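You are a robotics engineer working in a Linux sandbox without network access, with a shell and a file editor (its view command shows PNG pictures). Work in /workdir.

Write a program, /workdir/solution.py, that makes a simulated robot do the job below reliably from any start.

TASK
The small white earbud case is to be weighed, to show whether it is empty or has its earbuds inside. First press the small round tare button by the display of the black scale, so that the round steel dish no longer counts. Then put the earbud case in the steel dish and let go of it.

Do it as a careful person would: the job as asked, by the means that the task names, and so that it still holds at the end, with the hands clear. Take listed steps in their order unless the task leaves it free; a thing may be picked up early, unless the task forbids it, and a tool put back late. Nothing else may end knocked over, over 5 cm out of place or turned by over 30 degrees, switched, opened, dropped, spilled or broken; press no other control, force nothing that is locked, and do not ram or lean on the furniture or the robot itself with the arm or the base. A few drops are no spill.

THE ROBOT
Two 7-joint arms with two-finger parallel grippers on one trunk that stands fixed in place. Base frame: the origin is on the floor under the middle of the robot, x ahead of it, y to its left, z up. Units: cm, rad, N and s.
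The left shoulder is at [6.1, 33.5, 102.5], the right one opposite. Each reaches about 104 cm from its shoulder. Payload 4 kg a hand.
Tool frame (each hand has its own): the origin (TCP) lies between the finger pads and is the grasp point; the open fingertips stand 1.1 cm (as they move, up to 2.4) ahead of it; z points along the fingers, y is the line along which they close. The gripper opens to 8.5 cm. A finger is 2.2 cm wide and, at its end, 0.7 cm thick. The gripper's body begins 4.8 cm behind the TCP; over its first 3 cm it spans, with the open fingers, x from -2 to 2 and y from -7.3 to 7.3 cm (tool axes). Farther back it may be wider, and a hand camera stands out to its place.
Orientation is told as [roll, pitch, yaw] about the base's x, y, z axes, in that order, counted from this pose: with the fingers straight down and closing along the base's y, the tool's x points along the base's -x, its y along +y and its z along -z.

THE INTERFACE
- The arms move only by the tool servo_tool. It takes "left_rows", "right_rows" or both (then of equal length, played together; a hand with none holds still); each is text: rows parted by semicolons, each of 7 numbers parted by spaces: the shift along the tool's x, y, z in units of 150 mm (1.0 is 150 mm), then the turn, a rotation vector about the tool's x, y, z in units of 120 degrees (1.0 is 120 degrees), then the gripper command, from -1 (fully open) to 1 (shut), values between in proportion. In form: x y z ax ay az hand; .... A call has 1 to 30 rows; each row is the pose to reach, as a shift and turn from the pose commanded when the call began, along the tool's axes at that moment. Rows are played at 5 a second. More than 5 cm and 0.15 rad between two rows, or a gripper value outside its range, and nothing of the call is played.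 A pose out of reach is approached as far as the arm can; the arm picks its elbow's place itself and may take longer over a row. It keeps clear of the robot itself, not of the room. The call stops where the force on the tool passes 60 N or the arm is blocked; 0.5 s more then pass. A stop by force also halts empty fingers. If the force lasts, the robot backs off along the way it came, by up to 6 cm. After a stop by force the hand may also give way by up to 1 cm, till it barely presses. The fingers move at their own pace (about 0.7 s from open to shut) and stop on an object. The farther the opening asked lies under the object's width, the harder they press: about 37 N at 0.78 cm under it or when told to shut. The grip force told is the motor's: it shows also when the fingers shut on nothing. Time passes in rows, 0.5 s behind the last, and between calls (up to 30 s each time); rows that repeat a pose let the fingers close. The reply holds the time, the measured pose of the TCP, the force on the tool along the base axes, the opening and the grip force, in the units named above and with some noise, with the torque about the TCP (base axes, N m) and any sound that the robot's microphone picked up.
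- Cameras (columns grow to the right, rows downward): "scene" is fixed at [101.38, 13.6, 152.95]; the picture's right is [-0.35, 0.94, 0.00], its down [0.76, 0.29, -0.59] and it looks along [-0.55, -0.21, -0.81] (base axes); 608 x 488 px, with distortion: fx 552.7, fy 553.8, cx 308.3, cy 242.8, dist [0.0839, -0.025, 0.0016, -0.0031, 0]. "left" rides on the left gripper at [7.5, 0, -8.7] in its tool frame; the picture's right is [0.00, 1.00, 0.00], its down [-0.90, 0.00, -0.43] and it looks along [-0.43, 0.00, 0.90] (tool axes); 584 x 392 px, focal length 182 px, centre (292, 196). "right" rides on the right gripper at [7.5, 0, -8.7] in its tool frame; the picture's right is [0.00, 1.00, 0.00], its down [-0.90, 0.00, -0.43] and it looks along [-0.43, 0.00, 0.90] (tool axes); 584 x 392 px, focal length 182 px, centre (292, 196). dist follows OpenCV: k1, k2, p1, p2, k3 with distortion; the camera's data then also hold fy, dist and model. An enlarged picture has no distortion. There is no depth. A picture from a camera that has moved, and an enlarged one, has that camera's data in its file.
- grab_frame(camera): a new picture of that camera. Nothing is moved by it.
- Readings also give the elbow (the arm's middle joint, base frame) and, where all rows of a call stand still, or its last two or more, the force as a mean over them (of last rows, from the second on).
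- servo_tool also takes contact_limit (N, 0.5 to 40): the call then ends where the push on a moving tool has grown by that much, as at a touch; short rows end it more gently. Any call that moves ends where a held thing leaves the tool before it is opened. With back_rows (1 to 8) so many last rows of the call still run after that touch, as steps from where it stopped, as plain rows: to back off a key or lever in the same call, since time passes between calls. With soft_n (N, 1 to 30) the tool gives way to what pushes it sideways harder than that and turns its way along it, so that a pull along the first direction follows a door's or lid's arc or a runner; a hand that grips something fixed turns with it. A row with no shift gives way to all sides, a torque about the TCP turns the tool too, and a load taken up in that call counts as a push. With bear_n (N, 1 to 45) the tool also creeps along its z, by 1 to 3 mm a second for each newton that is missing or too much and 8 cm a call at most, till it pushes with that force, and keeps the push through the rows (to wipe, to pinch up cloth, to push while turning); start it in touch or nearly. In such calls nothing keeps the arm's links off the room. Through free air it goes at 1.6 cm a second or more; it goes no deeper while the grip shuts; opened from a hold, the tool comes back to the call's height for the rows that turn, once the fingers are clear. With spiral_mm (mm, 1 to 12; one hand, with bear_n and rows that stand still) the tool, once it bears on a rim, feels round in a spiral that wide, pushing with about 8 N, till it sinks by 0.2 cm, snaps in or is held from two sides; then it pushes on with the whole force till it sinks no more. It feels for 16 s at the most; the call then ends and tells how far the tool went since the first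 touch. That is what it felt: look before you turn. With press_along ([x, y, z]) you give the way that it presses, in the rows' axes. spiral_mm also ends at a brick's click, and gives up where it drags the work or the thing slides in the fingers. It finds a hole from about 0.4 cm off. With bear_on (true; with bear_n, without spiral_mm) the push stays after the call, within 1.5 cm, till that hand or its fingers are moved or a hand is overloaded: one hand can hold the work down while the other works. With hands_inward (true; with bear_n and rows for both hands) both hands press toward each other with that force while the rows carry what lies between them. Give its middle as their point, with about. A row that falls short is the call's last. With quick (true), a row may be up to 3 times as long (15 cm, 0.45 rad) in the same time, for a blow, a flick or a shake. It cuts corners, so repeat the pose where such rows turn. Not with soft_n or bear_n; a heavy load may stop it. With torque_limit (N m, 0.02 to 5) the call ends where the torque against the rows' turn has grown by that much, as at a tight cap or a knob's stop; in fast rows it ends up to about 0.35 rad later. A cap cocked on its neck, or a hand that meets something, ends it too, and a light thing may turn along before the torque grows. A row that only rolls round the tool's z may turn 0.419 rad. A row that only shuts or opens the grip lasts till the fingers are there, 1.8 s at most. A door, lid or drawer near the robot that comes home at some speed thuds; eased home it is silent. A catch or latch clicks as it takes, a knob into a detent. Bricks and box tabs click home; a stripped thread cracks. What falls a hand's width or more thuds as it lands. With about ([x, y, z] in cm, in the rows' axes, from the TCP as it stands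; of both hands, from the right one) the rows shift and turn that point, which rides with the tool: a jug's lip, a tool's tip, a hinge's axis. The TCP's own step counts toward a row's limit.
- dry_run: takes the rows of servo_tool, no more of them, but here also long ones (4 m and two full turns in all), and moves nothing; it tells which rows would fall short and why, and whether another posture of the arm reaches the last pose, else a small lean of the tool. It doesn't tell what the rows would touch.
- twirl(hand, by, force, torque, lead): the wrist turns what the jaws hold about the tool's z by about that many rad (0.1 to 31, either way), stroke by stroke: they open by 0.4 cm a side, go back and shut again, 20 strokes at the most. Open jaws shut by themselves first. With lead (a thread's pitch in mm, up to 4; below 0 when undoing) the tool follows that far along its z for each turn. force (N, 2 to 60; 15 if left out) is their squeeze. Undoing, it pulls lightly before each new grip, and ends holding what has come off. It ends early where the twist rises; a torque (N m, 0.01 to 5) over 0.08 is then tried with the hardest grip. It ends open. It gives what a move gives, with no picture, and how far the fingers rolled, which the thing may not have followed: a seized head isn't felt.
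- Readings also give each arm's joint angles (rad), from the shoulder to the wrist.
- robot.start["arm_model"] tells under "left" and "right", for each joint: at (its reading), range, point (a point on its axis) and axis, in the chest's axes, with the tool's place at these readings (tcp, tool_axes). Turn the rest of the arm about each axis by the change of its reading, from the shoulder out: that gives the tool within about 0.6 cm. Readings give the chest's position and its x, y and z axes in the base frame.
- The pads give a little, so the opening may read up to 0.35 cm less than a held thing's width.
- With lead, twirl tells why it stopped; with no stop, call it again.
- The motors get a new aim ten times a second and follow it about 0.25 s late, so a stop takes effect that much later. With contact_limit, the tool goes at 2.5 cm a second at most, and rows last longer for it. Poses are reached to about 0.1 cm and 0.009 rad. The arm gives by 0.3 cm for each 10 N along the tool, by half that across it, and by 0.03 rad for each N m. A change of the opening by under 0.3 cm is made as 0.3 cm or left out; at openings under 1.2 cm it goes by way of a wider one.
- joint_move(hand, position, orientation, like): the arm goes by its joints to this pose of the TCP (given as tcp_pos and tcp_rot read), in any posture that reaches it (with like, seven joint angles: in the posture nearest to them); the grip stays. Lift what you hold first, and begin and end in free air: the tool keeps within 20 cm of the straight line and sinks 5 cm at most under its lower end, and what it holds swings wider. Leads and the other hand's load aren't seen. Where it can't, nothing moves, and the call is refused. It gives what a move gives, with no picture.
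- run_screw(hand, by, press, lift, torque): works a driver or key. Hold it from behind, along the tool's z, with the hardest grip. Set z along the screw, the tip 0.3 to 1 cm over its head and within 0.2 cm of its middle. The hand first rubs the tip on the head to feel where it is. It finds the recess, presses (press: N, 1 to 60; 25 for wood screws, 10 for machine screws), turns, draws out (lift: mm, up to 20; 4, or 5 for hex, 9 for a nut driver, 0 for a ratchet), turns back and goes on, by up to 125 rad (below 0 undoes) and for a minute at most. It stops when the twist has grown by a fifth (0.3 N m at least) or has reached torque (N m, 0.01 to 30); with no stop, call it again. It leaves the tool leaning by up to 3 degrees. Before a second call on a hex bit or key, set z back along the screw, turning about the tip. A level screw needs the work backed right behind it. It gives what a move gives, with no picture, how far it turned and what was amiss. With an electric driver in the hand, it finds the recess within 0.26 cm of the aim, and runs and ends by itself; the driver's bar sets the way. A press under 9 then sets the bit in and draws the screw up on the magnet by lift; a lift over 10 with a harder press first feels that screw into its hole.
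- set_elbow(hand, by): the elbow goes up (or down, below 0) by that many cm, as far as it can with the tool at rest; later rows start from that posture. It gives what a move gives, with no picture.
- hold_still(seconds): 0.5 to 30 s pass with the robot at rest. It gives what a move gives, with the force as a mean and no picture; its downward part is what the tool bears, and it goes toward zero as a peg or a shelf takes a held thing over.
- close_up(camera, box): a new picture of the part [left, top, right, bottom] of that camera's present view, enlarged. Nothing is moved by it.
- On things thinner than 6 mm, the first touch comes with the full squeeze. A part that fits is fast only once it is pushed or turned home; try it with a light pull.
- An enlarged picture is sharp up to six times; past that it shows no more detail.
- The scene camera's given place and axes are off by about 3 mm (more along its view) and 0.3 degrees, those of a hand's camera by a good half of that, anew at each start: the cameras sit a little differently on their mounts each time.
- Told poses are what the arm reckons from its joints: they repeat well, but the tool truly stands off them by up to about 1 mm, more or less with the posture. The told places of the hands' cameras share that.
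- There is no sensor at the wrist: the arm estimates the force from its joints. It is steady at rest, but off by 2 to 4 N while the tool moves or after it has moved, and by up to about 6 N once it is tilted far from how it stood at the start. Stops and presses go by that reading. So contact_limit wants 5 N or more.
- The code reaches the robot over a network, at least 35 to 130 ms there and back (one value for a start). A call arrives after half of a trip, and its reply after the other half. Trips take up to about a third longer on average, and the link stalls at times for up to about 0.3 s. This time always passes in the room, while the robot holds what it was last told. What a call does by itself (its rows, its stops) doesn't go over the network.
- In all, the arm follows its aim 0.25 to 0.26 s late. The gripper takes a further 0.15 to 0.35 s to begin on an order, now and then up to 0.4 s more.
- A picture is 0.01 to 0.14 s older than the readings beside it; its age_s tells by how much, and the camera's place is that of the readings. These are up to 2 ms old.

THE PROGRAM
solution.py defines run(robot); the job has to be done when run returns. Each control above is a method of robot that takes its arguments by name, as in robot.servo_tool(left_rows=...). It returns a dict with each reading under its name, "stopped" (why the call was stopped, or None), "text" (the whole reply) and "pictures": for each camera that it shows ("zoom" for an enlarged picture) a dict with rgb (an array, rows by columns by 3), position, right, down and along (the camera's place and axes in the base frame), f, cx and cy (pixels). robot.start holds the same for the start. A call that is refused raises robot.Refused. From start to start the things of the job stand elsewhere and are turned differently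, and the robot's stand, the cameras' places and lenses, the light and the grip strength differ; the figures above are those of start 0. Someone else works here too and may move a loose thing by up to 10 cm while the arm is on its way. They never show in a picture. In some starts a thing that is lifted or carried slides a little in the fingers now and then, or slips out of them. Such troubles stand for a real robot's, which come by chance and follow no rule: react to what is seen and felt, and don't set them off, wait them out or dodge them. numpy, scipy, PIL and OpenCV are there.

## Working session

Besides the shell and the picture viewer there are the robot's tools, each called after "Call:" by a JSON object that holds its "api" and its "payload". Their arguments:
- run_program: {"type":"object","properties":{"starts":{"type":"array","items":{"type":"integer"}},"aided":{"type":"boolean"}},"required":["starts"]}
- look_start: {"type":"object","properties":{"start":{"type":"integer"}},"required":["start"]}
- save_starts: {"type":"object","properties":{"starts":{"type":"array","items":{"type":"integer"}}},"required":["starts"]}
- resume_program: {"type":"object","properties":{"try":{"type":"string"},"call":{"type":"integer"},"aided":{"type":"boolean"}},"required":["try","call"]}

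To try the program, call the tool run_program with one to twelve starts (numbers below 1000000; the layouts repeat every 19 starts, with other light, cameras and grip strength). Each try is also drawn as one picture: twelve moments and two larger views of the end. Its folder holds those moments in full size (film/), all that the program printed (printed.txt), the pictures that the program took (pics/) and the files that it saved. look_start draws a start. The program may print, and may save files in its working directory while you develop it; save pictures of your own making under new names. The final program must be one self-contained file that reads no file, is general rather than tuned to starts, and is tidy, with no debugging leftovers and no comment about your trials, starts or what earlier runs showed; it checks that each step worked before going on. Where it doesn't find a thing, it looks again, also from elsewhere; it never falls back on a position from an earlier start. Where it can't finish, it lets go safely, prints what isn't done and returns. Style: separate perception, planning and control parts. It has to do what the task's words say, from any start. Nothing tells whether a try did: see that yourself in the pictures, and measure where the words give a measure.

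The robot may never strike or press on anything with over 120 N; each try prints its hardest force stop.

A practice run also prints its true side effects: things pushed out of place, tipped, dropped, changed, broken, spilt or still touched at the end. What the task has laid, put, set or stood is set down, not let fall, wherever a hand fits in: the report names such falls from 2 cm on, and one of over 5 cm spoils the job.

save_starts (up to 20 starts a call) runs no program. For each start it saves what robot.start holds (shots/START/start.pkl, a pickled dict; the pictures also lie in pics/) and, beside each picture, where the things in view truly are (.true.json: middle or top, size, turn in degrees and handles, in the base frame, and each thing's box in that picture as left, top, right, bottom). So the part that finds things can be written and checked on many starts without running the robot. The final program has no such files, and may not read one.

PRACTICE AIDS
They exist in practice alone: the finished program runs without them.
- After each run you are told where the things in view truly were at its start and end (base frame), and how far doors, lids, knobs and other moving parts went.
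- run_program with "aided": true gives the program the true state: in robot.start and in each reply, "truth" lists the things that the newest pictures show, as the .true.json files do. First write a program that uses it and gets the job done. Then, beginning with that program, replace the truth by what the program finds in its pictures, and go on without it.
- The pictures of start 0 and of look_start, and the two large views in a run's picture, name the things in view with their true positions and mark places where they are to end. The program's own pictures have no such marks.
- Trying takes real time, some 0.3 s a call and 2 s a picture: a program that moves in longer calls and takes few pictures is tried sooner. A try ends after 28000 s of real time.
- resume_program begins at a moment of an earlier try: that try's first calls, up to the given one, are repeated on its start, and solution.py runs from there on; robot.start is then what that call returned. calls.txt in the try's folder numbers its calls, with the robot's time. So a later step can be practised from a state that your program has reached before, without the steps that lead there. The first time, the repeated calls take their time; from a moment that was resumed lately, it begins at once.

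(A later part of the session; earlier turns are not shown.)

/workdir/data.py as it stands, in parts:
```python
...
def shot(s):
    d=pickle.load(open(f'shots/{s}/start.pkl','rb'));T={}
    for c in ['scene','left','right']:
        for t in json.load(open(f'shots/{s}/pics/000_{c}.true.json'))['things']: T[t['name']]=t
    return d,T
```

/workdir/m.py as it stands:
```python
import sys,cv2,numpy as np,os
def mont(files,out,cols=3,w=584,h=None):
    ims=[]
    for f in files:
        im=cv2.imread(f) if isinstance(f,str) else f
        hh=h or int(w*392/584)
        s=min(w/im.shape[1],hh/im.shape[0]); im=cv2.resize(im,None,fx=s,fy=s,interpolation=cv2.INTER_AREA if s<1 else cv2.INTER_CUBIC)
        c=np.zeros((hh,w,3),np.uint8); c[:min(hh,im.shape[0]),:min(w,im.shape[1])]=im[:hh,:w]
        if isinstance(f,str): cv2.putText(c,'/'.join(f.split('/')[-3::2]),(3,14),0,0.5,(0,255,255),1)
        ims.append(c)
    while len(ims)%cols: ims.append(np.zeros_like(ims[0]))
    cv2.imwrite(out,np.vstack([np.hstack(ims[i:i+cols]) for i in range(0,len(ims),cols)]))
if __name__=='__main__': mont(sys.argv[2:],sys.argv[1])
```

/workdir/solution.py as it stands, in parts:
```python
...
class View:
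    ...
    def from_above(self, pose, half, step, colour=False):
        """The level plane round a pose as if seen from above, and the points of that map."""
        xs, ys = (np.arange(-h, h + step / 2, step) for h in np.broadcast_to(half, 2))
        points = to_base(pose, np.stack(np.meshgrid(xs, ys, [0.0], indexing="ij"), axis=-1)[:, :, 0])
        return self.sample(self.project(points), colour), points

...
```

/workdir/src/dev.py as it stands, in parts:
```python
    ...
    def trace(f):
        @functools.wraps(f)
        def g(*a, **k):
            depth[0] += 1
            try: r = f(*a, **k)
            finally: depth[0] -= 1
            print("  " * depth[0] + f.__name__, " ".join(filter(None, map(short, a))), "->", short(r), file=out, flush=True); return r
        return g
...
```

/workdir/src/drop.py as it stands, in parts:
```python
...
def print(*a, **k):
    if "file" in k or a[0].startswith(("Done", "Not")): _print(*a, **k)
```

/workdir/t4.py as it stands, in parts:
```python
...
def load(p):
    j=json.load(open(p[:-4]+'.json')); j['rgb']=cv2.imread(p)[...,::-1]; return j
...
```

```bash
cd /workdir && cat src/p3_control.py src/p4_job.py
```

```text
# ======================================================================
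# Control: the robot's arms and cameras
# ======================================================================

SHIFT_UNIT, TURN_UNIT, MOST_ROWS = 15.0, np.radians(120), 30


class Unfinished(Exception):
    """The job cannot go on; the message says why."""


class Cameras:
    def __init__(self, robot):
        self.robot = robot

    def grab(self, name):
        return View(self.robot.grab_frame(camera=name)["pictures"][name])

    def enlarge(self, name, view, point, radius):
        """A closer picture of the surroundings of a point in the camera's present view, or None."""
        box = view.box_round(point[:3], radius)
        return box and View(self.robot.close_up(camera=name, box=box)["pictures"]["zoom"])


class Arm:
    def __init__(self, robot, side, readings):
        self.robot, self.side, self.readings = robot, side, readings
        self.limb = Limb.from_start(robot.start, side)
        self.opening = FULL_OPENING
        model = robot.start["arm_model"][side]
        self.roll_sense = np.sign(np.dot(model["axis"][6], np.array(model["tool_axes"])[:, 2]))
        self.roll_middle = model["at"][6] - np.sign(model["at"][6]) * np.pi / 2

    def reading(self, name):
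        return self.readings[f"{self.side}_{name}"]

    @property
    def position(self):
        return np.array(self.reading("tcp_pos"), float)

    @property
    def axes(self):
        return Rotation.from_euler("xyz", self.reading("tcp_rot")).as_matrix() @ FINGERS_DOWN

    @property
    def rolled(self):
        """Whether the hand's camera is on its far side."""
        return self.axes[:, 0] @ level(self.limb.bearing_to(self.position)) > 0

    def holds_something(self):
        return self.opening == 0 and self.reading("width") > 1.2

    def rows(self, poses):
        here, axes, grip = self.position, self.axes, 1 - 2 * self.opening / FULL_OPENING
        rows = ([*(position - here) @ axes / SHIFT_UNIT,
                 *Rotation.from_matrix(axes.T @ aim).as_rotvec() / TURN_UNIT, grip] for position, aim in poses)
        return {f"{self.side}_rows": "; ".join(" ".join(f"{v:.5f}" for v in row) for row in rows)}

    def play(self, poses, **options):
        reply = self.robot.servo_tool(**self.rows(poses), **options)
        self.readings.update(reply)
        return reply

    def wait(self, seconds):
        self.readings.update(self.robot.hold_still(seconds=seconds))

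    def can_pass(self, poses):
        return f"{self.side} hand would fall short" not in self.robot.dry_run(**self.rows(poses))

    def grip(self, opening):
        self.opening = opening
        self.play([(self.position, self.axes)])

    def line_to(self, position, axes):
        """The pose at each share of the straight way to a pose, the way's length and its turn.

        A long roll goes the way round that keeps the last joint in its range.
        """
        here, now = self.position, self.axes
        _, _, z, w = Rotation.from_matrix(now.T @ axes).as_quat(canonical=True)
        roll = 2 * np.arctan2(z, w)
        if abs(roll) > np.pi / 2:
            joint = self.reading("joint angles")[6]
            roll = min(roll, roll - np.sign(roll) * 2 * np.pi,
                       key=lambda r: abs(joint + self.roll_sense * r - self.roll_middle))
        swing = Rotation.from_matrix(now.T @ axes @ turn("z", -roll)).as_rotvec()

        def pose_at(share):
            return (here + share * (position - here),
                    now @ Rotation.from_rotvec(share * swing).as_matrix() @ turn("z", share * roll))
        return pose_at, np.linalg.norm(position - here), np.hypot(np.linalg.norm(swing), roll)

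    def move(self, position, axes=None, pace=4.0):
        """Go straight to a pose, easing in and out; tells whether the hand arrived."""
        axes = self.axes if axes is None else axes
        for _ in range(5):
            pose_at, length, angle = self.line_to(position, axes)
            needed = int(np.ceil(1.5 * max(length / pace, angle / 0.135, 1)))
            legs = int(np.ceil(needed / (MOST_ROWS - 1)))
            times = np.linspace(0, 1, int(np.ceil(needed / legs)) + 1)[1:]
            shares = np.append(times ** 2 * (3 - 2 * times), 1) / legs
            if self.play([pose_at(share) for share in shares])["stopped"]:
                return False
            _, length_left, angle_left = self.line_to(position, axes)
            if length_left < 0.5 and angle_left < 0.04:
                return True
            if length_left > 0.9 * length and angle_left > 0.9 * angle - 0.02:
                break
        return False

    def feel(self, position, force, pace):
        """Go straight toward a position until something pushes back with this force."""
        pose_at, length, _ = self.line_to(position, self.axes)
        count = int(np.clip(np.ceil(length / pace), 1, MOST_ROWS - 2))
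        shares = np.append(np.arange(1, count + 1) / count, [1, 1])
        return self.play([pose_at(share) for share in shares], contact_limit=force)

    def rise_to(self, height):
        """Come straight up off the work, then on up toward the shoulder, where reach is left."""
        for goal, back in ((min(height, self.position[2] + 5), 0.0), (height, 0.5)):
            rise = goal - self.position[2]
            if rise > 0.5:
                self.move(self.position + rise * (UP - back * level(self.limb.bearing_to(self.position))))


# ======================================================================
# The job
# ======================================================================

FIRST_PRESS, HARDEST_PRESS = 9, 18      # N
TARE_ATTEMPTS, CARRY_ATTEMPTS = 6, 30


class Job:
    def __init__(self, robot):
        readings = dict(robot.start)
        self.start_views = {name: View(picture) for name, picture in robot.start["pictures"].items()}
        self.arms = {side: Arm(robot, side, readings) for side in ("left", "right")}
        self.cameras = Cameras(robot)
        self.lowest_hand = min(arm.position[2] for arm in self.arms.values())
        self.scale = None
        self.height_felt = False
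        self.tared = False
        self.carrier = None
        self.picked_from = None     # the hand pose at which the case was last gripped
        self.last_seen = None       # where the case was last known to be
        self.failed = []            # (grasp, case) pairs that came to nothing

    # ---- keeping out of the way

    @property
    def desk_height(self):
        """As seen at the scale; until then, a height that keeps the hands about as high as they began."""
        return self.scale.desk_height if self.scale else self.lowest_hand - 28

    def other(self, arm):
        return next(a for a in self.arms.values() if a is not arm)

    def rest(self, arm):
        position, axes = plan_rest(arm.limb, self.desk_height)
        if np.linalg.norm(arm.position - position) > 3:
            arm.rise_to(self.desk_height + 14)
            arm.move(position, hand_axes(0.0, 0.0, rolled=True) if arm.rolled else axes)

    def wind_up(self):
        """Put back whatever is still held, and take both hands away."""
        for arm in self.arms.values():
            if arm.holds_something():
                position, axes = self.picked_from
                arm.rise_to(position[2] + 7)
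                arm.move(np.append(position[:2], arm.position[2]), axes)
                arm.feel(position - 0.5 * UP, force=6, pace=0.4)
                arm.grip(APPROACH_OPENING)
            self.rest(arm)

    def tour_desk(self):
        """Yield the cameras to look with: as they stand, with the hands away, then from over the desk."""
        yield ["scene", *self.arms]
        for arm in self.arms.values():
            self.rest(arm)
        yield ["scene", *self.arms]
        for arm in self.arms.values():
            arm.opening = FULL_OPENING
            for position, axes in plan_desk_views(arm.limb, self.desk_height):
                if arm.move(position, axes):
                    yield [arm.side, "scene"]
            self.rest(arm)

    # ---- the scale

    def locate_dish(self):
        rim = None if self.scale else find_dish(list(self.start_views.values()))
        tour = self.tour_desk()
        while rim is None:
            names = next(tour, None)
            if names is None:
                raise Unfinished("the steel dish was not found")
            rim = find_dish([self.cameras.grab(name) for name in names])
        if self.height_felt:
            rim[2] = self.scale.rim[2]
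        self.scale = Scale(np.append(rim - DISH_HEIGHT * UP, 0.0), rim)

    def inspect_scale(self, arm):
        """Look at the scale from one place after another; yields each view that shows its display."""
        self.rest(self.other(arm))
        arm.opening = FULL_OPENING
        for position, axes in plan_scale_views(arm.limb, self.scale.rim):
            if not arm.move(position, axes):
                continue
            wide = self.cameras.grab(arm.side)
            others = [] if self.height_felt else [self.cameras.grab("scene")]
            rim = track_dish([wide, *others], self.scale.rim, self.height_felt)
            close = None if rim is None else self.cameras.enlarge(arm.side, wide, rim - DISH_HEIGHT * UP, 15)
            rim = close and refit_dish([close, *others], rim, self.height_felt)
            display = None if rim is None else find_display(close, rim)
            if display is not None:
                self.scale = Scale(display, rim)
                yield close

    def locate_button(self, arm):
        for view in self.inspect_scale(arm):
            button = find_button(view, self.scale.display)
            if button is not None:
                return button
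        return None

    def read_scale(self, arm):
        for view in self.inspect_scale(arm):
            shown = read_display(view, self.scale.display)
            if shown:
                return shown
        return None

    def press(self, arm, button, force):
        """Press the button once with shut fingers; tells whether it clicked."""
        pose = plan_press(arm.limb, button)
        if pose is None:
            raise Unfinished("the tare button is out of reach")
        position, axes = pose
        arm.opening = 0
        if not arm.move(position + (DISH_HEIGHT + 2) * UP, axes):
            return False
        arm.feel(position + 1.2 * UP, force=10, pace=0.5)
        if arm.position[2] > position[2] + 2.2:
            arm.rise_to(position[2] + HOVER_HEIGHT)
            return False
        arm.move(position + 1.2 * UP, axes)
        clicked = "click" in arm.feel(position - 1.2 * UP, force, pace=0.15)["text"]
        felt = arm.position[2] - position[2] + BUTTON_TRAVEL
        if clicked and abs(felt) < 1.2:
            self.scale.set_platform_height(self.scale.display[2] + felt)
            self.height_felt = True
        arm.rise_to(position[2] + 6)
        return clicked

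    def tare(self):
        self.locate_dish()
        arm = min(self.arms.values(), key=lambda a: apart(a.limb.shoulder, self.scale.rim))
        force = FIRST_PRESS
        for _ in range(TARE_ATTEMPTS):
            button = self.locate_button(arm)
            if button is None:
                self.rest(arm)
                self.locate_dish()
                arm = self.other(arm)
                continue
            clicked = self.press(arm, button, force)
            shown = self.read_scale(arm)
            if shown == "zero" or (shown is None and clicked):
                print("Tared: the display shows zero." if shown else "Tared by the click; the display is unreadable.")
                self.tared = True
                self.rest(arm)
                return
            print("The scale is not tared yet.")
            force = min(force + 3, HARDEST_PRESS)
        raise Unfinished("the tare button was not found or had no effect")

    # ---- finding the case

    @property
    def postures(self):
        """The case lies flat, unless it has fallen from the hand."""
        return ALL_POSTURES if self.picked_from else [LYING]

    def locate_case(self, names):
        """The case's pose off the dish, proven in an enlarged picture from these cameras, or None."""
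        views = {name: self.cameras.grab(name) for name in names}
        for guess in rank_cases(views.values(), self.scale, self.postures)[:3]:
            expected = self.last_seen is not None and apart(guess, self.last_seen) < 12
            for name in sorted(views, key=lambda n: -views[n].pixels_per_cm(guess[:3])):
                close = self.cameras.enlarge(name, views[name], guess, 7)
                seen = close and find_cases(close, self.scale, self.postures, guess, 5)
                if seen and seen[0].support > (0.7 if expected else 0.82):
                    return seen[0].pose
        return None

    def search_for_case(self):
        for names in self.tour_desk():
            case = self.locate_case(names)
            if case is not None:
                self.last_seen = case
                return case
        raise Unfinished("the earbud case was not found")

    def case_is_weighed(self):
        """Whether the case lies in the dish and, as far as the display can be read, counts on it."""
        for view in self.inspect_scale(self.other(self.carrier)):
            shown = read_display(view, self.scale.display)
            if shown:
                return shown == "weight" and dish_is_filled(view, self.scale)
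        view = self.cameras.enlarge("scene", self.cameras.grab("scene"), self.scale.rim, DISH_RADIUS + 2)
        rim = view and refit_dish([view], self.scale.rim, height_known=True)
        return rim is not None and dish_is_filled(view, Scale(self.scale.display, rim))

    # ---- moving the case

    def choose_grasp(self, case):
        def is_new(grasp):
            return not any(apart(place, case) < 1.5 and tried.limb is grasp.limb
                           and abs(wrap(tried.heading - grasp.heading)) < 0.15 for tried, place in self.failed)
        options = [(cost, grasp) for arm in self.arms.values()
                   for cost, grasp in plan_grasps(arm.limb, case, self.scale) if is_new(grasp)]
        if not options:
            raise Unfinished("no hand can grip the earbud case where it lies")
        return min(options, key=lambda option: option[0])[1]

    def hover_over(self, case):
        """Bring a hand above the case, following it if it has moved; gives (grasp, case) or None."""
        for _ in range(4):
            grasp = self.choose_grasp(case)
            arm = self.carrier = self.arms[grasp.limb.side]
            self.rest(self.other(arm))
            arm.opening = grasp.opening
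            before, case = case, self.look_down_on(grasp, case)
            if case is None:
                self.failed.append((grasp, before))
                return None
            self.last_seen = case
            if apart(before, case) > 1.5 or abs(wrap(before[3] - case[3], np.pi / 2)) > 0.12:
                continue
            if arm.can_pass([(grasp.position(case), grasp.axes), (grasp.lifted(case, self.scale), grasp.axes),
                             grasp.over_dish(self.scale), grasp.release(self.scale)]):
                return grasp, case
            self.failed.append((grasp, case))
        return None

    def look_down_on(self, grasp, case):
        """The case's pose as the carrying hand sees it from above the grasp, or None."""
        for position in plan_case_views(grasp, case):
            if self.carrier.move(position, grasp.axes):
                seen = find_cases(self.cameras.grab(self.carrier.side), self.scale, self.postures, case, 15)
                if seen and seen[0].support > (0.6 if apart(seen[0].pose, case) < 1.5 else 0.85):
                    return seen[0].pose
        return None

    def still_there(self, case):
        """The case's pose in a new picture from the carrying hand, or None if it has moved."""
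        view = self.cameras.grab(self.carrier.side)
        seen = max((fit_case(view, case[:3], posture, [case[3]]) for posture in self.postures), key=lambda s: s.support)
        if seen.support > 0.5:
            stayed = apart(seen.pose, case) < 0.7 and abs(seen.pose[3] - case[3]) < 0.2
            return seen.pose if stayed else None
        return case if white_share(view, case) > 0.93 else None     # glare may hide its outline

    def pick(self, grasp, case):
        """Go down round the case, checking on the way that it stays put, and grip it."""
        arm = self.carrier
        case = self.still_there(case) if arm.move(grasp.position(case) + 3 * UP, grasp.axes) else None
        if case is None:
            return False
        position = grasp.position(case)
        arm.move(position + 2.2 * UP, grasp.axes)
        for force in (7, 9):
            if arm.position[2] > position[2] + 0.15:
                arm.feel(position, force, pace=0.4)
        if arm.position[2] > position[2] + 0.7 or self.still_there(case) is None:
            return False
        arm.grip(0)
        if not CASE_SIZE[2] - 0.5 < arm.reading("width") < np.linalg.norm(CASE_SIZE[:2]):
            arm.grip(grasp.opening)
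            return False
        self.picked_from = arm.position, arm.axes
        return True

    def carry(self, position, axes):
        """Move with the case; tells whether it is still in the hand."""
        arm = self.carrier
        for _ in range(2):
            if arm.move(position, axes, pace=2.5) and arm.holds_something():
                return True
            arm.wait(1.0)
            if not arm.holds_something():
                return False
        raise Unfinished("the way to the dish is blocked")

    def carry_to_dish(self, grasp, case):
        """Lift the case just higher than the rim and centre it over the dish as seen now."""
        arm = self.carrier
        if not self.carry(grasp.lifted(case, self.scale), grasp.axes):
            return False
        for _ in range(3):
            if not self.carry(*grasp.over_dish(self.scale)):
                return False
            for name in (arm.side, "scene"):
                rim = track_dish([self.cameras.grab(name)], self.scale.rim, height_known=True)
                if rim is not None:
                    break
            if rim is None or apart(rim, self.scale.rim) < 1.5:
                break
            self.scale.rim = rim
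        return True

    def set_down(self, grasp):
        """Lower the case until the dish's floor bears it, and let go; tells whether it was held that far."""
        arm = self.carrier
        position, _ = grasp.release(self.scale)
        for force in (5, 6, 7):
            before = arm.position[2]
            arm.feel(position - 1.0 * UP, force, pace=0.3)
            if not arm.holds_something() or arm.position[2] < position[2] + 0.3 or before - arm.position[2] < 0.15:
                break
        arm.wait(0.5)
        if not arm.holds_something():
            return False
        if not -0.8 < arm.position[2] - position[2] < 2.0:
            raise Unfinished("the dish's floor was not felt where it was seen")
        arm.grip(min(arm.reading("width") + 1.8, FULL_OPENING))
        return True

    def transfer_case(self):
        """One attempt to move the case; tells whether it got as far as the dish."""
        plan = self.hover_over(self.search_for_case())
        if plan is None:
            return False
        grasp, case = plan
        arm, picked = self.carrier, self.pick(grasp, case)
        if picked:
            if not (self.carry_to_dish(grasp, case) and self.set_down(grasp)):
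                print("The case slipped out of the fingers.")
            self.last_seen = arm.position
        else:
            self.failed.append(plan)
        arm.rise_to(self.desk_height + 14)
        arm.grip(FULL_OPENING)
        return picked and apart(self.last_seen, self.scale.rim) < DISH_RADIUS + 6

    def weigh(self):
        for _ in range(CARRY_ATTEMPTS):
            if self.transfer_case() and self.case_is_weighed():
                return
            print("Looking for the case again.")
        raise Unfinished("the earbud case could not be brought into the dish")


def run(robot):
    job = Job(robot)
    try:
        job.tare()
        job.weigh()
        print("Done: the earbud case lies in the dish of the tared scale.")
    except (Unfinished, robot.Refused) as reason:
        left = "putting the case in the dish" if job.tared else "taring the scale and putting the case in the dish"
        print(f"Not done: {left} ({reason}).")
    with suppress(robot.Refused):
        job.wind_up()
```

```bash
cd /workdir && cat src/p1_perception.py; cat chk.py; cat build.sh; ls runs/010_start42 runs/010_start42/film runs/010_start42/pics | head -80
```

```text
# ======================================================================
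# Perception: pictures in, poses out
# ======================================================================

EDGE_CONTRAST = 14          # grey levels


class View:
    """One picture together with the camera that took it."""

    def __init__(self, picture):
        self.position = np.asarray(picture["position"], float)
        self.axes = np.array([picture["right"], picture["down"], picture["along"]], float)
        self.focal = np.array([picture["f"], picture.get("fy", picture["f"])], float)
        self.centre = np.array([picture["cx"], picture["cy"]], float) - 0.5
        self.dist = picture.get("dist")
        self.rgb = cv2.GaussianBlur(np.asarray(picture["rgb"], np.float32), (0, 0), 0.6)
        self.whiteness = self.rgb.min(axis=2)
        self.size = np.array(self.whiteness.shape[::-1])

    def project(self, points):
        """Pixels of points; far outside the picture for those that the lens cannot see."""
        local = (np.asarray(points, float) - self.position) @ self.axes.T
        depth = np.maximum(local[..., 2], 1e-3)
        x, y = local[..., 0] / depth, local[..., 1] / depth
        r2 = np.minimum(x * x + y * y, 100)
        unseen = r2 > (9 if self.dist is None else 1.2)
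        if self.dist is not None:
            k1, k2, p1, p2, k3 = self.dist
            gain = 1 + r2 * (k1 + r2 * (k2 + r2 * k3))
            x, y = (x * gain + 2 * p1 * x * y + p2 * (r2 + 2 * x * x),
                    y * gain + p1 * (r2 + 2 * y * y) + 2 * p2 * x * y)
        return np.where(unseen[..., None], -1e4, np.stack([x, y], axis=-1) * self.focal + self.centre)

    def shows(self, point):
        pixel = self.project(point)
        return bool(np.all((pixel >= 0) & (pixel < self.size)))

    def pixels_per_cm(self, point):
        return self.focal[0] / max((point - self.position) @ self.axes[2], 1.0)

    def sample(self, pixels, colour=False):
        """Whiteness (or colour) at a 2-D array of pixels; NaN outside the picture."""
        pixels = pixels.astype(np.float32)
        return cv2.remap(self.rgb if colour else self.whiteness, pixels[..., 0], pixels[..., 1],
                         cv2.INTER_LINEAR, borderValue=(np.nan,) * 3)

    def from_above(self, pose, half, step, colour=False):
        """The level plane round a pose as if seen from above, and the points of that map."""
        xs, ys = (np.arange(-h, h + step / 2, step) for h in np.broadcast_to(half, 2))
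        points = to_base(pose, np.stack(np.meshgrid(xs, ys, [0.0], indexing="ij"), axis=-1)[:, :, 0])
        return self.sample(self.project(points), colour), points

    def box_round(self, point, radius):
        """The part of the picture that holds a level square round the point, or None."""
        corners = self.project(point + radius * np.array([[1, 1, 0], [1, -1, 0], [-1, 1, 0], [-1, -1, 0]]))
        if not self.shows(point):
            return None
        low, high = np.clip(corners.min(axis=0), 0, self.size), np.clip(corners.max(axis=0), 0, self.size)
        return [int(v) for v in (*low, *high)] if np.all(high - low > 12) else None


@dataclass
class Sighting:
    pose: np.ndarray
    support: float          # share of the outline that lies on a sharp edge in the pictures


# ---- outlines

def circle(radius, count=96):
    return radius * np.array([level(a) for a in np.linspace(0, 2 * np.pi, count, endpoint=False)])


def rounded_rectangle(size, radius, z=0.0):
    corners = [(1, 1), (-1, 1), (-1, -1), (1, -1)]
    return np.array([np.append((size[:2] / 2 - radius) * corner, z) + radius * level((k + part) * np.pi / 2)
                     for k, corner in enumerate(corners) for part in np.linspace(0, 1, 7)])


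def spread_evenly(loop, spacing_of, count):
    """Points along a closed loop, at equal distances along its counterpart spacing_of."""
    loop, spacing_of = np.vstack([loop, loop[:1]]), np.vstack([spacing_of, spacing_of[:1]])
    run = np.append(0, np.cumsum(np.linalg.norm(np.diff(spacing_of, axis=0), axis=1)))
    marks = np.linspace(0, run[-1], count, endpoint=False)
    return np.stack([np.interp(marks, run, loop[:, k]) for k in range(3)], axis=1)


class Posture:
    """How the case looks when it rests on one of its sides.

    In every posture, its pose is that of the point half a thickness above its support.
    """

    def __init__(self, axes, ring):
        self.ring = ring        # radius and spread of the ring that its outline resembles
        size = CASE_SIZE - 2 * CASE_EDGE
        core = np.vstack([rounded_rectangle(size, CASE_CORNER - CASE_EDGE, z) for z in (-size[2] / 2, size[2] / 2)])
        core = core @ axes.T
        core[:, 2] += CASE_EDGE - CASE_SIZE[2] / 2 - core[:, 2].min()
        lit = np.vstack([circle(np.cos(s), 24) + np.sin(s) * UP for s in np.radians([-30, 0, 30, 60, 90])])
        points = (core[:, None] + CASE_EDGE * lit).reshape(-1, 3)
        self.surface = points[ConvexHull(points).vertices]      # without the shaded underside
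        self.middle = (points[:, 2].min() + points[:, 2].max()) / 2

    def outline(self, view, pose):
        pixels = view.project(to_base(pose, self.surface))
        hull = cv2.convexHull(pixels.astype(np.float32), returnPoints=False).ravel()
        return spread_evenly(self.surface[hull], pixels[hull], 64)


LYING = Posture(np.eye(3), ring=(2.65, 0.36))
ALL_POSTURES = [LYING, Posture(turn("x", np.pi / 2), ring=(1.8, 0.7)), Posture(turn("y", np.pi / 2), ring=(1.8, 0.7))]
RIM_LOOP = circle(DISH_RADIUS)
DISPLAY_LOOP = spread_evenly(*[rounded_rectangle(DISPLAY_SIZE, 0.05)] * 2, 64)


def rim_outline(view, pose):
    return RIM_LOOP


def display_outline(view, pose):
    return DISPLAY_LOOP


# ---- matching outlines to edges

def ring_response(flat, radius, blur, noise, bright_inside):
    """For each cell of a map, how well edges round it form a ring (radius and blur in cells)."""
    smooth = cv2.GaussianBlur(flat, (0, 0), 0.8)
    slope = np.nan_to_num(np.gradient(smooth, axis=0) + 1j * np.gradient(smooth, axis=1))
    order = 1 if bright_inside else 2
    field = (-slope / (np.abs(slope) + noise)) ** order
    span = np.arange(-int(radius + 3 * blur), int(radius + 3 * blur) + 1)
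    offset = span[:, None] + 1j * span[None, :]
    weight = np.exp(-0.5 * ((np.abs(offset) - radius) / blur) ** 2)
    kernel = weight / weight.sum() * np.exp(1j * order * np.angle(offset))
    return sum(cv2.filter2D(np.float32(part(field)), -1, np.float32(part(kernel)), borderType=cv2.BORDER_CONSTANT)
               for part in (np.real, np.imag))


def peaks(response, points, count, spacing):
    """The points of a map's highest local maxima."""
    top = (response >= cv2.dilate(response, np.ones((spacing, spacing)))) & (response > 0.02)
    return points[top][np.argsort(-response[top])[:count]]


def edges_near(view, points, reach):
    """Search across a projected loop for a sharp fall in brightness, which soft glare does not have.

    Returns the loop's pixels and outward normals, the distance to each edge and
    whether there is one, and the length in pixels that counts as one unit.
    """
    pixels = view.project(points)
    tangent = np.roll(pixels, -1, axis=0) - np.roll(pixels, 1, axis=0)
    tangent /= np.linalg.norm(tangent, axis=1, keepdims=True) + 1e-9
    normal = tangent[:, ::-1] * [1, -1]
    normal *= np.sign(np.sum(normal * (pixels - pixels.mean(axis=0))))
    scale = view.pixels_per_cm(points.mean(axis=0))
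    unit = max(1.0, 0.07 * scale)
    count = int(np.ceil(2 * max(reach * scale / unit, 1.5)))
    steps = np.arange(-count - 8, count + 9) / 2
    across = pixels[:, None] + unit * steps[None, :, None] * normal[:, None]
    profile = np.mean([view.sample(across + k * unit * tangent[:, None]) for k in (-1, 0, 1)], axis=0)
    drop = np.maximum(np.nan_to_num(profile[:, :-4] - profile[:, 4:]), 0)
    sharp = drop[:, 6:-6] - np.minimum(drop[:, :-12], drop[:, 12:])
    steps = steps[8:-8]
    best = np.argmax(sharp * (1 - 0.5 * (2 * steps / count) ** 2), axis=1)
    rows = np.arange(len(best))
    before, at, after = (drop[rows, best + k] for k in (5, 6, 7))
    between = np.clip(0.5 * (after - before) / np.maximum(2 * at - before - after, 1e-3), -1, 1)
    found = (sharp[rows, best] > EDGE_CONTRAST) & (at >= np.maximum(before, after) * 0.85)
    return pixels, normal, unit * (steps[best] + between / 2), found, unit


def fit_outline(views, outline, pose, free, reach, tolerance=0.16):
    """Move the free parts of a pose until the thing's outline lies on edges in the views."""
    pose = np.array(pose, float)
    nudges = 0.01 * np.eye(4)[list(free)]
    for span in reach * np.array([1, 1, 0.6, 0.45, 0.35, 0.3]):
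        slopes, gaps, support = [], [], []
        for view in views:
            loop = outline(view, pose)
            pixels, normal, gap, found, unit = edges_near(view, to_base(pose, loop), span)
            moved = np.array([view.project(to_base(pose + nudge, loop)) - pixels for nudge in nudges])
            scale = view.pixels_per_cm(pose[:3])
            trust = max(0.5 * span * scale, 0.7 * unit)
            weight = found / np.sqrt(1 + (gap / trust) ** 2) / unit
            slopes.append((moved * normal).sum(axis=2).T / 0.01 * weight[:, None])
            gaps.append(gap * weight)
            support.append(np.mean(found & (np.abs(gap) < max(tolerance * scale, 0.9))))
        slopes, gaps = np.vstack(slopes), np.concatenate(gaps)
        pose[list(free)] += np.linalg.solve(slopes.T @ slopes + 4 * np.eye(len(free)), slopes.T @ gaps)
    return Sighting(pose, max(support))


# ---- the scale

def find_dish(views, near=WORKSPACE_MIDDLE, half=WORKSPACE_HALF, heights=RIM_HEIGHTS, step=0.35):
    """Search a region, height by height, for the rim on which the views agree; its middle or None."""
    guesses = []
    for height in heights:
        total = 0
        for view in views:
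            flat, points = view.from_above(np.append(near[:2], [height, 0]), half, step)
            total = total + np.maximum(ring_response(flat, (DISH_RADIUS - 0.15) / step, 1.0, 3, False), 0)
        guesses.append((total.max(), points.reshape(-1, 3)[total.argmax()]))
    return refit_dish(views, max(guesses, key=lambda entry: entry[0])[1], height_known=len(heights) == 1)


def track_dish(views, rim, height_known):
    """Find the rim again near where it was."""
    return find_dish(views, rim, 20.0, [rim[2]] if height_known else rim[2] + np.arange(-4, 4.1, 0.5), step=0.2)


def refit_dish(views, rim, height_known):
    free = (0, 1) if height_known else (0, 1, 2)
    seen = fit_outline(views, rim_outline, np.append(rim, 0), free, reach=1.0, tolerance=0.3)
    return seen.pose[:3] if seen.support > 0.45 else None


def find_display(view, rim):
    """Search all round the dish for the bright rectangle of the display."""
    step = 0.1
    inner, outer = np.round(DISPLAY_SIZE / step).astype(int), np.round(DISPLAY_SIZE / step).astype(int) + 10
    guesses = []
    for yaw in np.radians(np.arange(0, 360, 12)):
        middle = np.append(rim - 11 * level(yaw) - DISH_HEIGHT * UP, yaw)
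        flat, points = view.from_above(middle, (5.0, 8.0), step)
        flat = np.nan_to_num(flat, nan=128)
        core, whole = (cv2.boxFilter(flat, -1, tuple(size[::-1]), normalize=False) for size in (inner, outer))
        response = core / inner.prod() - (whole - core) / (outer.prod() - inner.prod())
        guesses.append((response.max(), np.append(points.reshape(-1, 3)[response.argmax()], yaw)))
    guesses.sort(key=lambda entry: -entry[0])
    seen = max((fit_display(view, pose) for _, pose in guesses[:8]), key=lambda s: s.support)
    return seen.pose if seen.support > 0.75 else None


def fit_display(view, pose):
    return fit_outline([view], display_outline, pose, (0, 1, 3), reach=0.8)


def find_button(view, display):
    """The top of the round button with its white T beside the display, or None."""
    step = 0.04
    span = np.arange(-1.2, 1.2 + step / 2, step)
    x, y = span[:, None], span[None, :]
    letter = (np.abs(x - 0.41) < 0.11) & (np.abs(y) < 0.46) | (np.abs(x) < 0.5) & (np.abs(y) < 0.13)
    pattern = np.float32(letter + 0.4 * (np.hypot(x, y) < BUTTON_RADIUS))
    flat, points = view.from_above(np.append(to_base(display, BUTTON_TOP), display[3]), 2.4, step)
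    if np.isnan(flat).all():
        return None
    flat = np.nan_to_num(flat, nan=np.nanmedian(flat))
    flat, pattern = (cv2.GaussianBlur(m, (0, 0), 1.5) - cv2.GaussianBlur(m, (0, 0), 10) for m in (flat, pattern))
    response = cv2.matchTemplate(flat, pattern, cv2.TM_CCOEFF_NORMED)
    row, column = np.array(np.unravel_index(response.argmax(), response.shape)) + len(span) // 2
    return points[row, column] if response.max() > 0.55 else None


def read_display(view, display):
    """"zero" or "weight" for what the display shows; None where it cannot be made out."""
    seen = fit_display(view, display)
    step = 0.03
    flat, _ = view.from_above(seen.pose, DISPLAY_SIZE / 2 - 0.12, step)
    if seen.support < 0.85 or np.isnan(flat).any():
        return None
    ink, paper = np.percentile(flat, [2, 75])
    _, labels, boxes, _ = cv2.connectedComponentsWithStats(np.uint8(flat < (ink + paper) / 2))
    signs = sorted((k for k in range(1, len(boxes)) if boxes[k, 4] * step ** 2 > 0.08), key=lambda k: boxes[k, 0])
    if paper - ink < 35 or len(signs) < 2:
        return None
    first, last = boxes[signs[0]], boxes[signs[-1]]
    if abs((first[0] + last[0] + last[2]) - flat.shape[1]) * step > 0.6:
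        return None     # the text is centred, so some of it is washed out or hidden
    # Along the map's columns the unit comes first and the digits follow.
    left, top, width, height, _ = last
    digit = labels[top:top + height, left:left + width] == signs[-1]
    hollow = not digit[height // 3:-height // 3, width // 2].any()
    even = np.mean(digit == digit[::-1, ::-1]) > 0.8 and np.mean(digit == digit[::-1]) > 0.8
    return "zero" if len(signs) == 2 and hollow and even else "weight"


def dish_is_filled(view, scale):
    """Whether something lies in the dish.

    The bare floor, brushed in circles, shines evenly along each ray from its middle.
    """
    radii = np.arange(0.8, 4.6, 0.05)
    rays = cv2.blur(view.sample(view.project(scale.dish_floor + radii[:, None] * circle(1.0)[:, None])), (3, 1))
    rise = np.nan_to_num(rays[:, 6:] - rays[:, :-6])
    sharp = np.abs(rise[:, 8:-8] - (rise[:, :-16] + rise[:, 16:]) / 2)
    return bool(np.mean(sharp.max(axis=1) > EDGE_CONTRAST) > 0.12)


# ---- the case

def white_share(view, pose, posture=LYING):
    """How much of a case at this pose would be plain white, or the bluish grey of its label, in the view."""
    loop = view.project(to_base(pose, posture.outline(view, pose)))
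    middle = loop.mean(axis=0)
    rgb = np.nan_to_num(view.sample(middle + np.linspace(0.2, 0.7, 6)[:, None, None] * (loop - middle), colour=True))
    low, high, blue = rgb.min(axis=2), rgb.max(axis=2), rgb[..., 2]
    speckle = np.abs(low - (np.roll(low, 2, axis=1) + np.roll(low, -2, axis=1)) / 2)
    return float(np.mean((low > 70) & (low > 0.6 * high) & (blue > 0.78 * high) & (speckle < 7)))


def fit_case(view, point, posture, yaws=np.radians([0, 45, 90, 135])):
    """The best fit of the case's outline near a point."""
    fits = (fit_outline([view], posture.outline, np.append(point, yaw), (0, 1, 3), reach=0.9) for yaw in yaws)
    seen = max(fits, key=lambda s: s.support)
    return Sighting(seen.pose, seen.support if white_share(view, seen.pose, posture) > 0.75 else 0.0)


def find_cases(view, scale, postures, near=WORKSPACE_MIDDLE, half=WORKSPACE_HALF):
    """Whatever looks like the case on the desk or on the scale's platform, best first."""
    step, found = 0.2, []
    for posture in postures:
        height = scale.desk_height + CASE_SIZE[2] / 2 + posture.middle
        flat, points = view.from_above(np.append(near[:2], [height, 0]), half, step)
        response = ring_response(flat, *np.divide(posture.ring, step), 15, True)
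        for point, raised in product(peaks(response, points, 14, 15), (0, SCALE_SIZE[2])):
            start = point + raised * (point - view.position) / (point - view.position)[2] - posture.middle * UP
            beyond = scale.beyond_edge(start)
            if not scale.in_dish(start) and (beyond < 1 if raised else beyond > -1):
                found.append(fit_case(view, start, posture))
    distinct = []
    for seen in sorted(found, key=lambda s: -s.support):
        if seen.support > 0.45 and all(apart(seen.pose, better.pose) > 2.5 for better in distinct):
            distinct.append(seen)
    return distinct


def rank_cases(views, scale, postures):
    """Places where the case may lie, led by those that several views show well."""
    groups = []
    for view in views:
        for seen in find_cases(view, scale, postures):
            merit = max(seen.support - 0.5, 0) * min(view.pixels_per_cm(seen.pose[:3]) / 5, 1)
            group = next((g for g in groups if apart(g[0][1], seen.pose) < 2), None)
            if group is None:
                groups.append([(merit, seen.pose)])
            else:
                group.append((merit, seen.pose))
    groups.sort(key=lambda g: -sum(merit for merit, _ in g))
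    return [max(g, key=lambda entry: entry[0])[1] for g in groups]


import sys,glob,re
from m import mont
def key(p): return int(p.split('/')[-1].split('_')[0])
D=sorted(glob.glob(sys.argv[1]),key=lambda d:int(d.split('start')[1]))
mont([sorted(glob.glob(d+'/pics/*zoom.png'),key=key)[-1] for d in D],'view/a.png',6,260,180)
for d in D:
    try: T=open(d+'/trace.txt').read().split('\n')
    except: continue
    for l in T:
        if re.search(r'-> (None|False)|out of reach|blocked|thud',l) and not re.search(r'^ *(pick|carry_to_dish|still_there) ',l): print(d[5:],re.sub(r'q4567 \[[^]]*\]','',l.strip())[:170])
    C=[l.split('-> [')[1].split(']')[0].split()[:2] for l in T if 'look_down_on' in l and 'None' not in l]
    S=[l for l in T if 'left the tool' in l]
    if len(C)>1: print(d[5:],'slips',len(S),'case at',' '.join('(%.1f,%.1f)'%tuple(map(float,c)) for c in C))
cat src/p0_head.py src/p1_perception.py src/p2_planning.py src/p3_control.py src/p4_job.py > solution.py
for f in "$@"; do cat src/$f.py >> solution.py; done
python3 -m py_compile solution.py
runs/010_start42:
calls.txt
film
film.png
pics
printed.txt
solution.py
trace.txt

runs/010_start42/film:
00_0s.png
01_11s.png
02_24s.png
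03_36s.png
04_52s.png
05_66s.png
06_77s.png
07_82s.png
08_94s.png
09_101s.png
10_112s.png
11_126s.png

runs/010_start42/pics:
000_left.json
000_left.png
000_right.json
000_right.png
000_scene.json
000_scene.png
004_left.json
004_left.png
005_scene.json
005_scene.png
006_zoom.json
006_zoom.png
016_left.json
016_left.png
017_zoom.json
017_zoom.png
020_scene.json
020_scene.png
021_left.json
021_left.png
022_right.json
022_right.png
023_zoom.json
023_zoom.png
027_right.json
027_right.png
031_right.json
031_right.png
035_scene.json
035_scene.png
036_left.json
036_left.png
037_right.json
037_right.png
038_zoom.json
038_zoom.png
039_zoom.json
039_zoom.png
041_right.json
041_right.png
044_right.json
044_right.png
048_right.json
048_right.png
057_scene.json
057_scene.png
058_left.json
058_left.png
059_right.json
059_right.png
060_zoom.json
060_zoom.png
061_zoom.json
061_zoom.png
062_zoom.json
062_zoom.png
```

```bash
cd /workdir && python3 chk.py 'runs/010*'
```

```text
010_start36 slips 2 case at (80.4,-12.0) (79.0,-13.3) (75.0,-14.6)
010_start38 slips 0 case at (63.8,-20.2) (71.8,-20.6)
010_start39 slips 3 case at (60.0,-24.6) (63.6,-23.3) (69.5,-6.0)
010_start42 locate_case [scene, left, right] -> None
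010_start42 locate_case [scene, left, right] -> None
010_start42 locate_case [left, scene] -> None
010_start42 locate_case [left, scene] -> None
010_start42 locate_case [left, scene] -> None
010_start42 locate_case [left, scene] -> None
010_start42 locate_case [right, scene] -> None
010_start42 locate_case [right, scene] -> None
010_start42 locate_case [right, scene] -> None
010_start42 locate_case [right, scene] -> None
010_start42 slips 1 case at (53.6,-28.8) (54.5,-37.7)
010_start46 case_is_weighed  -> False
010_start46 slips 2 case at (57.6,-18.5) (61.0,-9.5) (65.8,-7.4)
010_start52 slips 4 case at (54.0,-36.2) (55.9,-36.4) (65.8,-35.1) (62.0,-26.7) (66.1,-27.2)
010_start56 slips 0 case at (67.3,-10.7) (68.1,-17.9)
```

View /workdir/runs/010_start42/film.png

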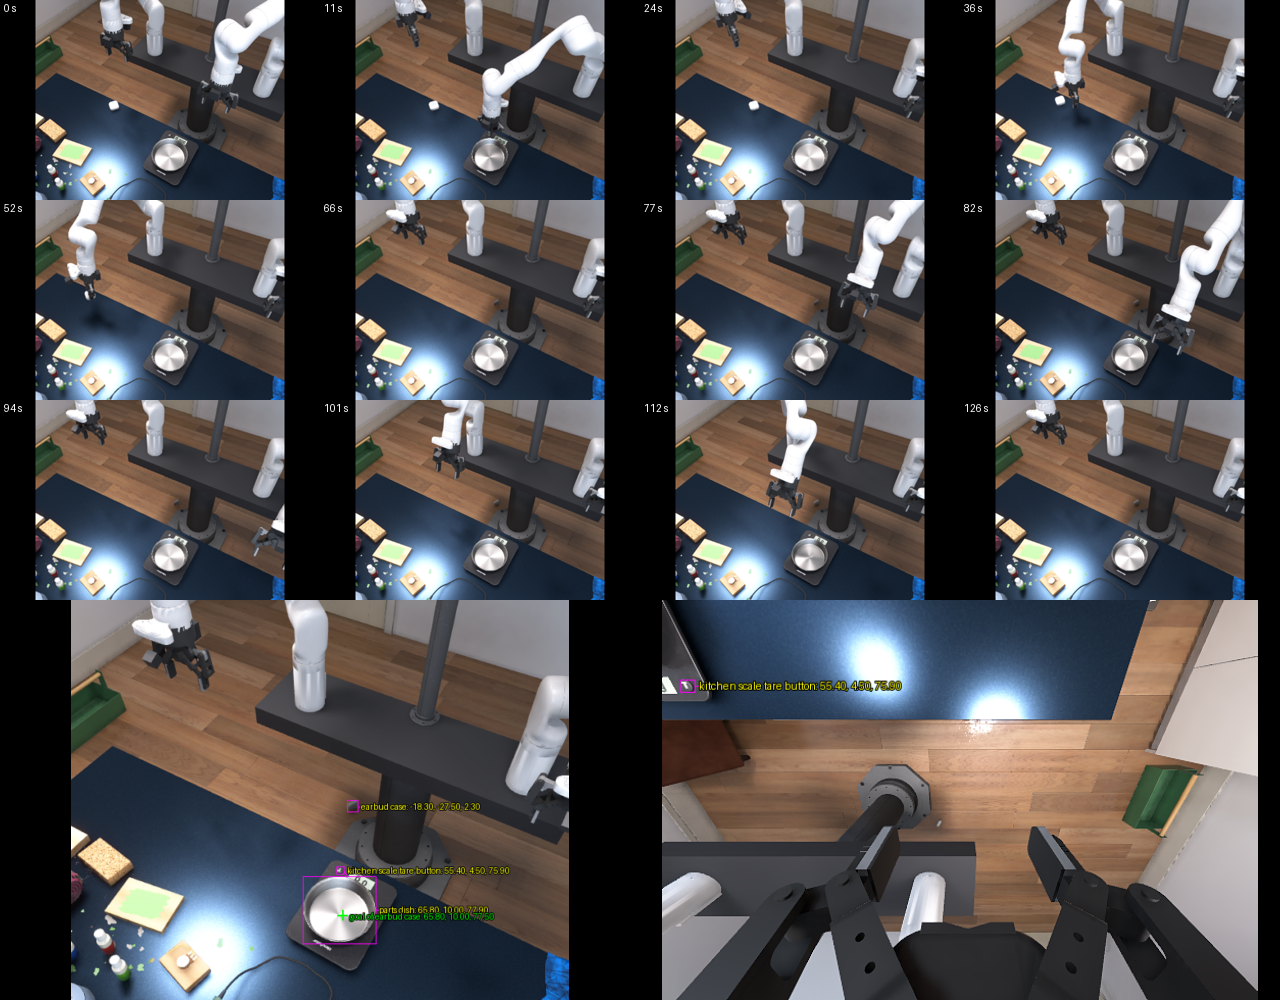

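View /workdir/view/a.png

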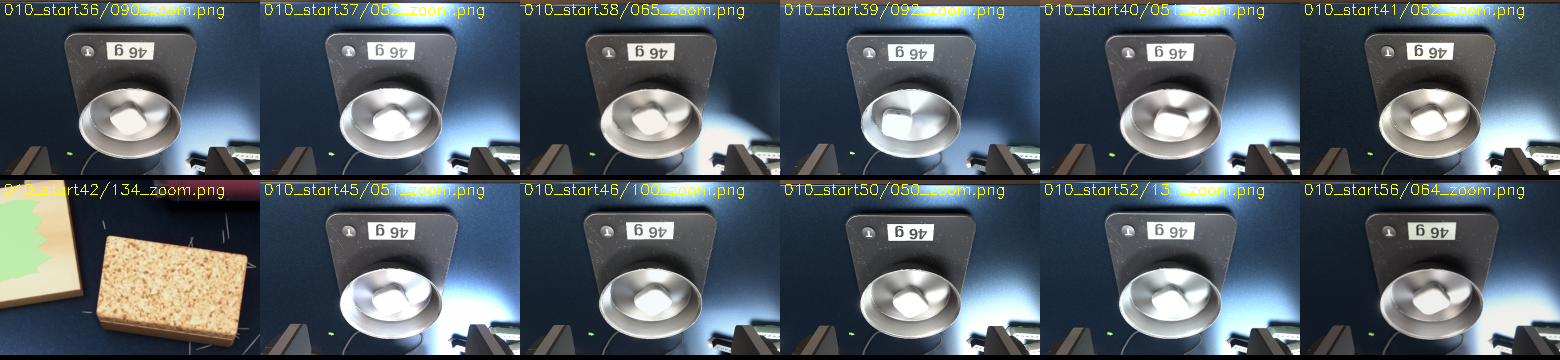

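```bash
cd /workdir && cat > slips.py <<'EOF'
import sys,glob,re,numpy as np
for d in sorted(glob.glob(sys.argv[1])):
    try: T=open(d+'/trace.txt').read().split('\n')
    except: continue
    g=None
    for i,l in enumerate(T):
        m=re.search(r'pick Grasp\((\w+) h(-?\d+) t(\d+) r(\d+).*?\) \[([^]]*)\].*-> True',l)
        if m: g=m.groups()
        if 'left the tool' in l and g:
            p=np.array(re.search(r'\[([-\d\. ]+)\] w',l).group(1).split(),float)
            row=re.search(r'row (\d+)',l).group(1); n=re.search(r't[\d\.]+ \w+ (\d+)',l).group(1)
            nxt=next((x for x in T[i:] if 'look_down_on' in x and 'None' not in x),None)
            c=np.array(g[4].split(),float)
            s=''
            if nxt:
                q=np.array(nxt.split('-> [')[1].split(']')[0].split(),float)
                v=q[:2]-p[:2]; h=np.radians(float(g[1]))
                s='land d=(%.1f,%.1f) along %.1f across %.1f z %.1f'%(*v,v@[np.cos(h),np.sin(h)],v@[-np.sin(h),np.cos(h)],q[2])
            print(d[5:],'h',g[1],'t',g[2],'row',row,'/',n,'moved (%.1f,%.1f) z %.1f'%(p[0]-c[0],p[1]-c[1],p[2]),s)
EOF
python3 slips.py 'runs/*'; ls runs | sed 's/_.*//' | uniq -c
```

```text
005_start21 h -16 t 18 row 5 / 6 moved (-0.5,0.1) z 84.2 
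006_start27 h 25 t 10 row 6 / 6 moved (-0.2,0.0) z 84.4 
006_start29 h -5 t 20 row 6 / 6 moved (-0.5,0.0) z 84.5 
006_start29 h -3 t 20 row 27 / 28 moved (4.9,43.2) z 84.2 
007_start16 h 10 t 22 row 6 / 6 moved (-0.7,-0.0) z 84.5 
007_start16 h 5 t 22 row 6 / 12 moved (1.6,9.4) z 84.6 
007_start16 h -35 t 10 row 5 / 6 moved (-0.3,0.2) z 83.7 
007_start16 h -53 t 15 row 5 / 6 moved (-0.2,0.4) z 84.3 
007_start16 h 26 t 22 row 6 / 6 moved (-0.5,-0.2) z 84.5 
009_start1 h -34 t 15 row 12 / 15 moved (10.1,13.6) z 84.5 land d=(-0.6,0.1) along -0.5 across -0.2 z 75.0
009_start1 h -6 t 15 row 5 / 6 moved (-0.2,0.0) z 84.3 land d=(-0.5,0.7) along -0.6 across 0.6 z 75.0
009_start1 h 5 t 15 row 6 / 7 moved (-5.8,2.0) z 84.5 land d=(4.1,-1.0) along 4.0 across -1.4 z 75.0
009_start1 h -52 t 12 row 5 / 6 moved (-0.3,0.3) z 84.2 land d=(0.3,-0.1) along 0.3 across 0.1 z 75.0
009_start1 h -47 t 12 row 5 / 6 moved (-0.2,0.2) z 84.3 land d=(-2.8,-0.6) along -1.4 across -2.4 z 75.0
009_start1 h -34 t 7 row 6 / 6 moved (-0.1,-0.1) z 84.5 land d=(-5.9,4.0) along -7.1 across 0.0 z 75.0
009_start14 h 30 t 12 row 6 / 6 moved (-0.2,-0.1) z 84.5 land d=(-2.4,-4.6) along -4.4 across -2.8 z 75.0
009_start14 h 53 t 28 row 6 / 6 moved (-0.5,-0.5) z 84.6 land d=(-1.0,-2.2) along -2.4 across -0.5 z 75.0
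009_start5 h 2 t 10 row 5 / 6 moved (-0.3,-0.1) z 83.7 land d=(-0.3,-0.8) along -0.3 across -0.8 z 75.0
009_start5 h 21 t 10 row 6 / 6 moved (-0.3,-0.2) z 84.4 land d=(-4.0,-5.0) along -5.6 across -3.2 z 75.0
009_start5 h -70 t 5 row 6 / 6 moved (-0.0,0.1) z 84.3 land d=(-0.3,-0.9) along 0.8 across -0.6 z 75.0
009_start5 h -70 t 2 row 6 / 6 moved (-0.0,0.1) z 84.3 land d=(3.2,0.5) along 0.6 across 3.2 z 75.0
010_start36 h 34 t 12 row 5 / 7 moved (-3.9,-0.2) z 83.5 land d=(2.4,-1.1) along 1.4 across -2.2 z 75.0
010_start36 h 29 t 10 row 7 / 7 moved (-4.2,-0.0) z 84.3 land d=(0.2,-1.2) along -0.4 across -1.2 z 75.0
010_start39 h -33 t 15 row 6 / 7 moved (3.5,0.3) z 84.2 land d=(0.1,1.0) along -0.5 across 0.9 z 75.1
010_start39 h -28 t 15 row 11 / 21 moved (5.3,17.4) z 84.4 land d=(0.6,-0.1) along 0.6 across 0.2 z 75.1
010_start39 h -23 t 10 row 11 / 11 moved (1.0,16.1) z 84.5 
010_start42 h -36 t 7 row 8 / 30 moved (4.9,7.2) z 84.3 
010_start46 h 24 t 10 row 11 / 17 moved (9.9,16.2) z 84.4 land d=(-6.5,-7.2) along -8.9 across -3.9 z 75.0
010_start46 h -36 t 5 row 7 / 7 moved (3.9,0.1) z 84.3 land d=(0.9,2.0) along -0.4 across 2.1 z 75.0
010_start52 h 8 t 2 row 5 / 7 moved (3.4,0.0) z 83.5 land d=(-1.6,-0.2) along -1.6 across 0.0 z 75.0
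010_start52 h 4 t 2 row 7 / 7 moved (4.0,-0.1) z 84.2 land d=(6.0,1.3) along 6.0 across 0.9 z 75.0
010_start52 h -45 t 2 row 12 / 25 moved (0.0,17.6) z 84.3 land d=(-3.9,-9.2) along 3.7 across -9.2 z 75.0
010_start52 h -34 t 2 row 7 / 7 moved (3.8,0.1) z 84.2 land d=(0.3,-0.6) along 0.6 across -0.4 z 75.0
      1 002
      1 003
      8 004
      4 005
     12 006
      6 007
      4 008
      6 009
     12 010
```

```bash
cd /workdir && cat > top.py <<'EOF'
import pickle,glob,json,numpy as np,cv2,runpy
S=runpy.run_path('solution.py')
ims=[]
for s in [0,1,2,3,4,5,8,14]:
    st=pickle.load(open(f'shots/{s}/start.pkl','rb'))
    v=S['View'](st['pictures']['scene'])
    flat,pts=v.from_above(np.array([78,0,74,0.]),(34,62),0.25,colour=True)
    im=np.nan_to_num(flat).astype(np.uint8)[::-1,::-1].copy()
    for x in range(50,111,10):
        r=int((112-x)/0.25); cv2.line(im,(0,r),(im.shape[1],r),(255,255,0),1); cv2.putText(im,str(x),(0,r-2),0,0.35,(255,255,0))
    cv2.putText(im,f'start {s}',(200,12),0,0.45,(255,0,0))
    ims.append(im)
rows=[np.hstack(ims[i:i+2]) for i in range(0,8,2)]
cv2.imwrite('view/top.png',np.vstack(rows)[...,::-1])
EOF
python3 top.py; ls shots | wc -l
```

```text
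20
```

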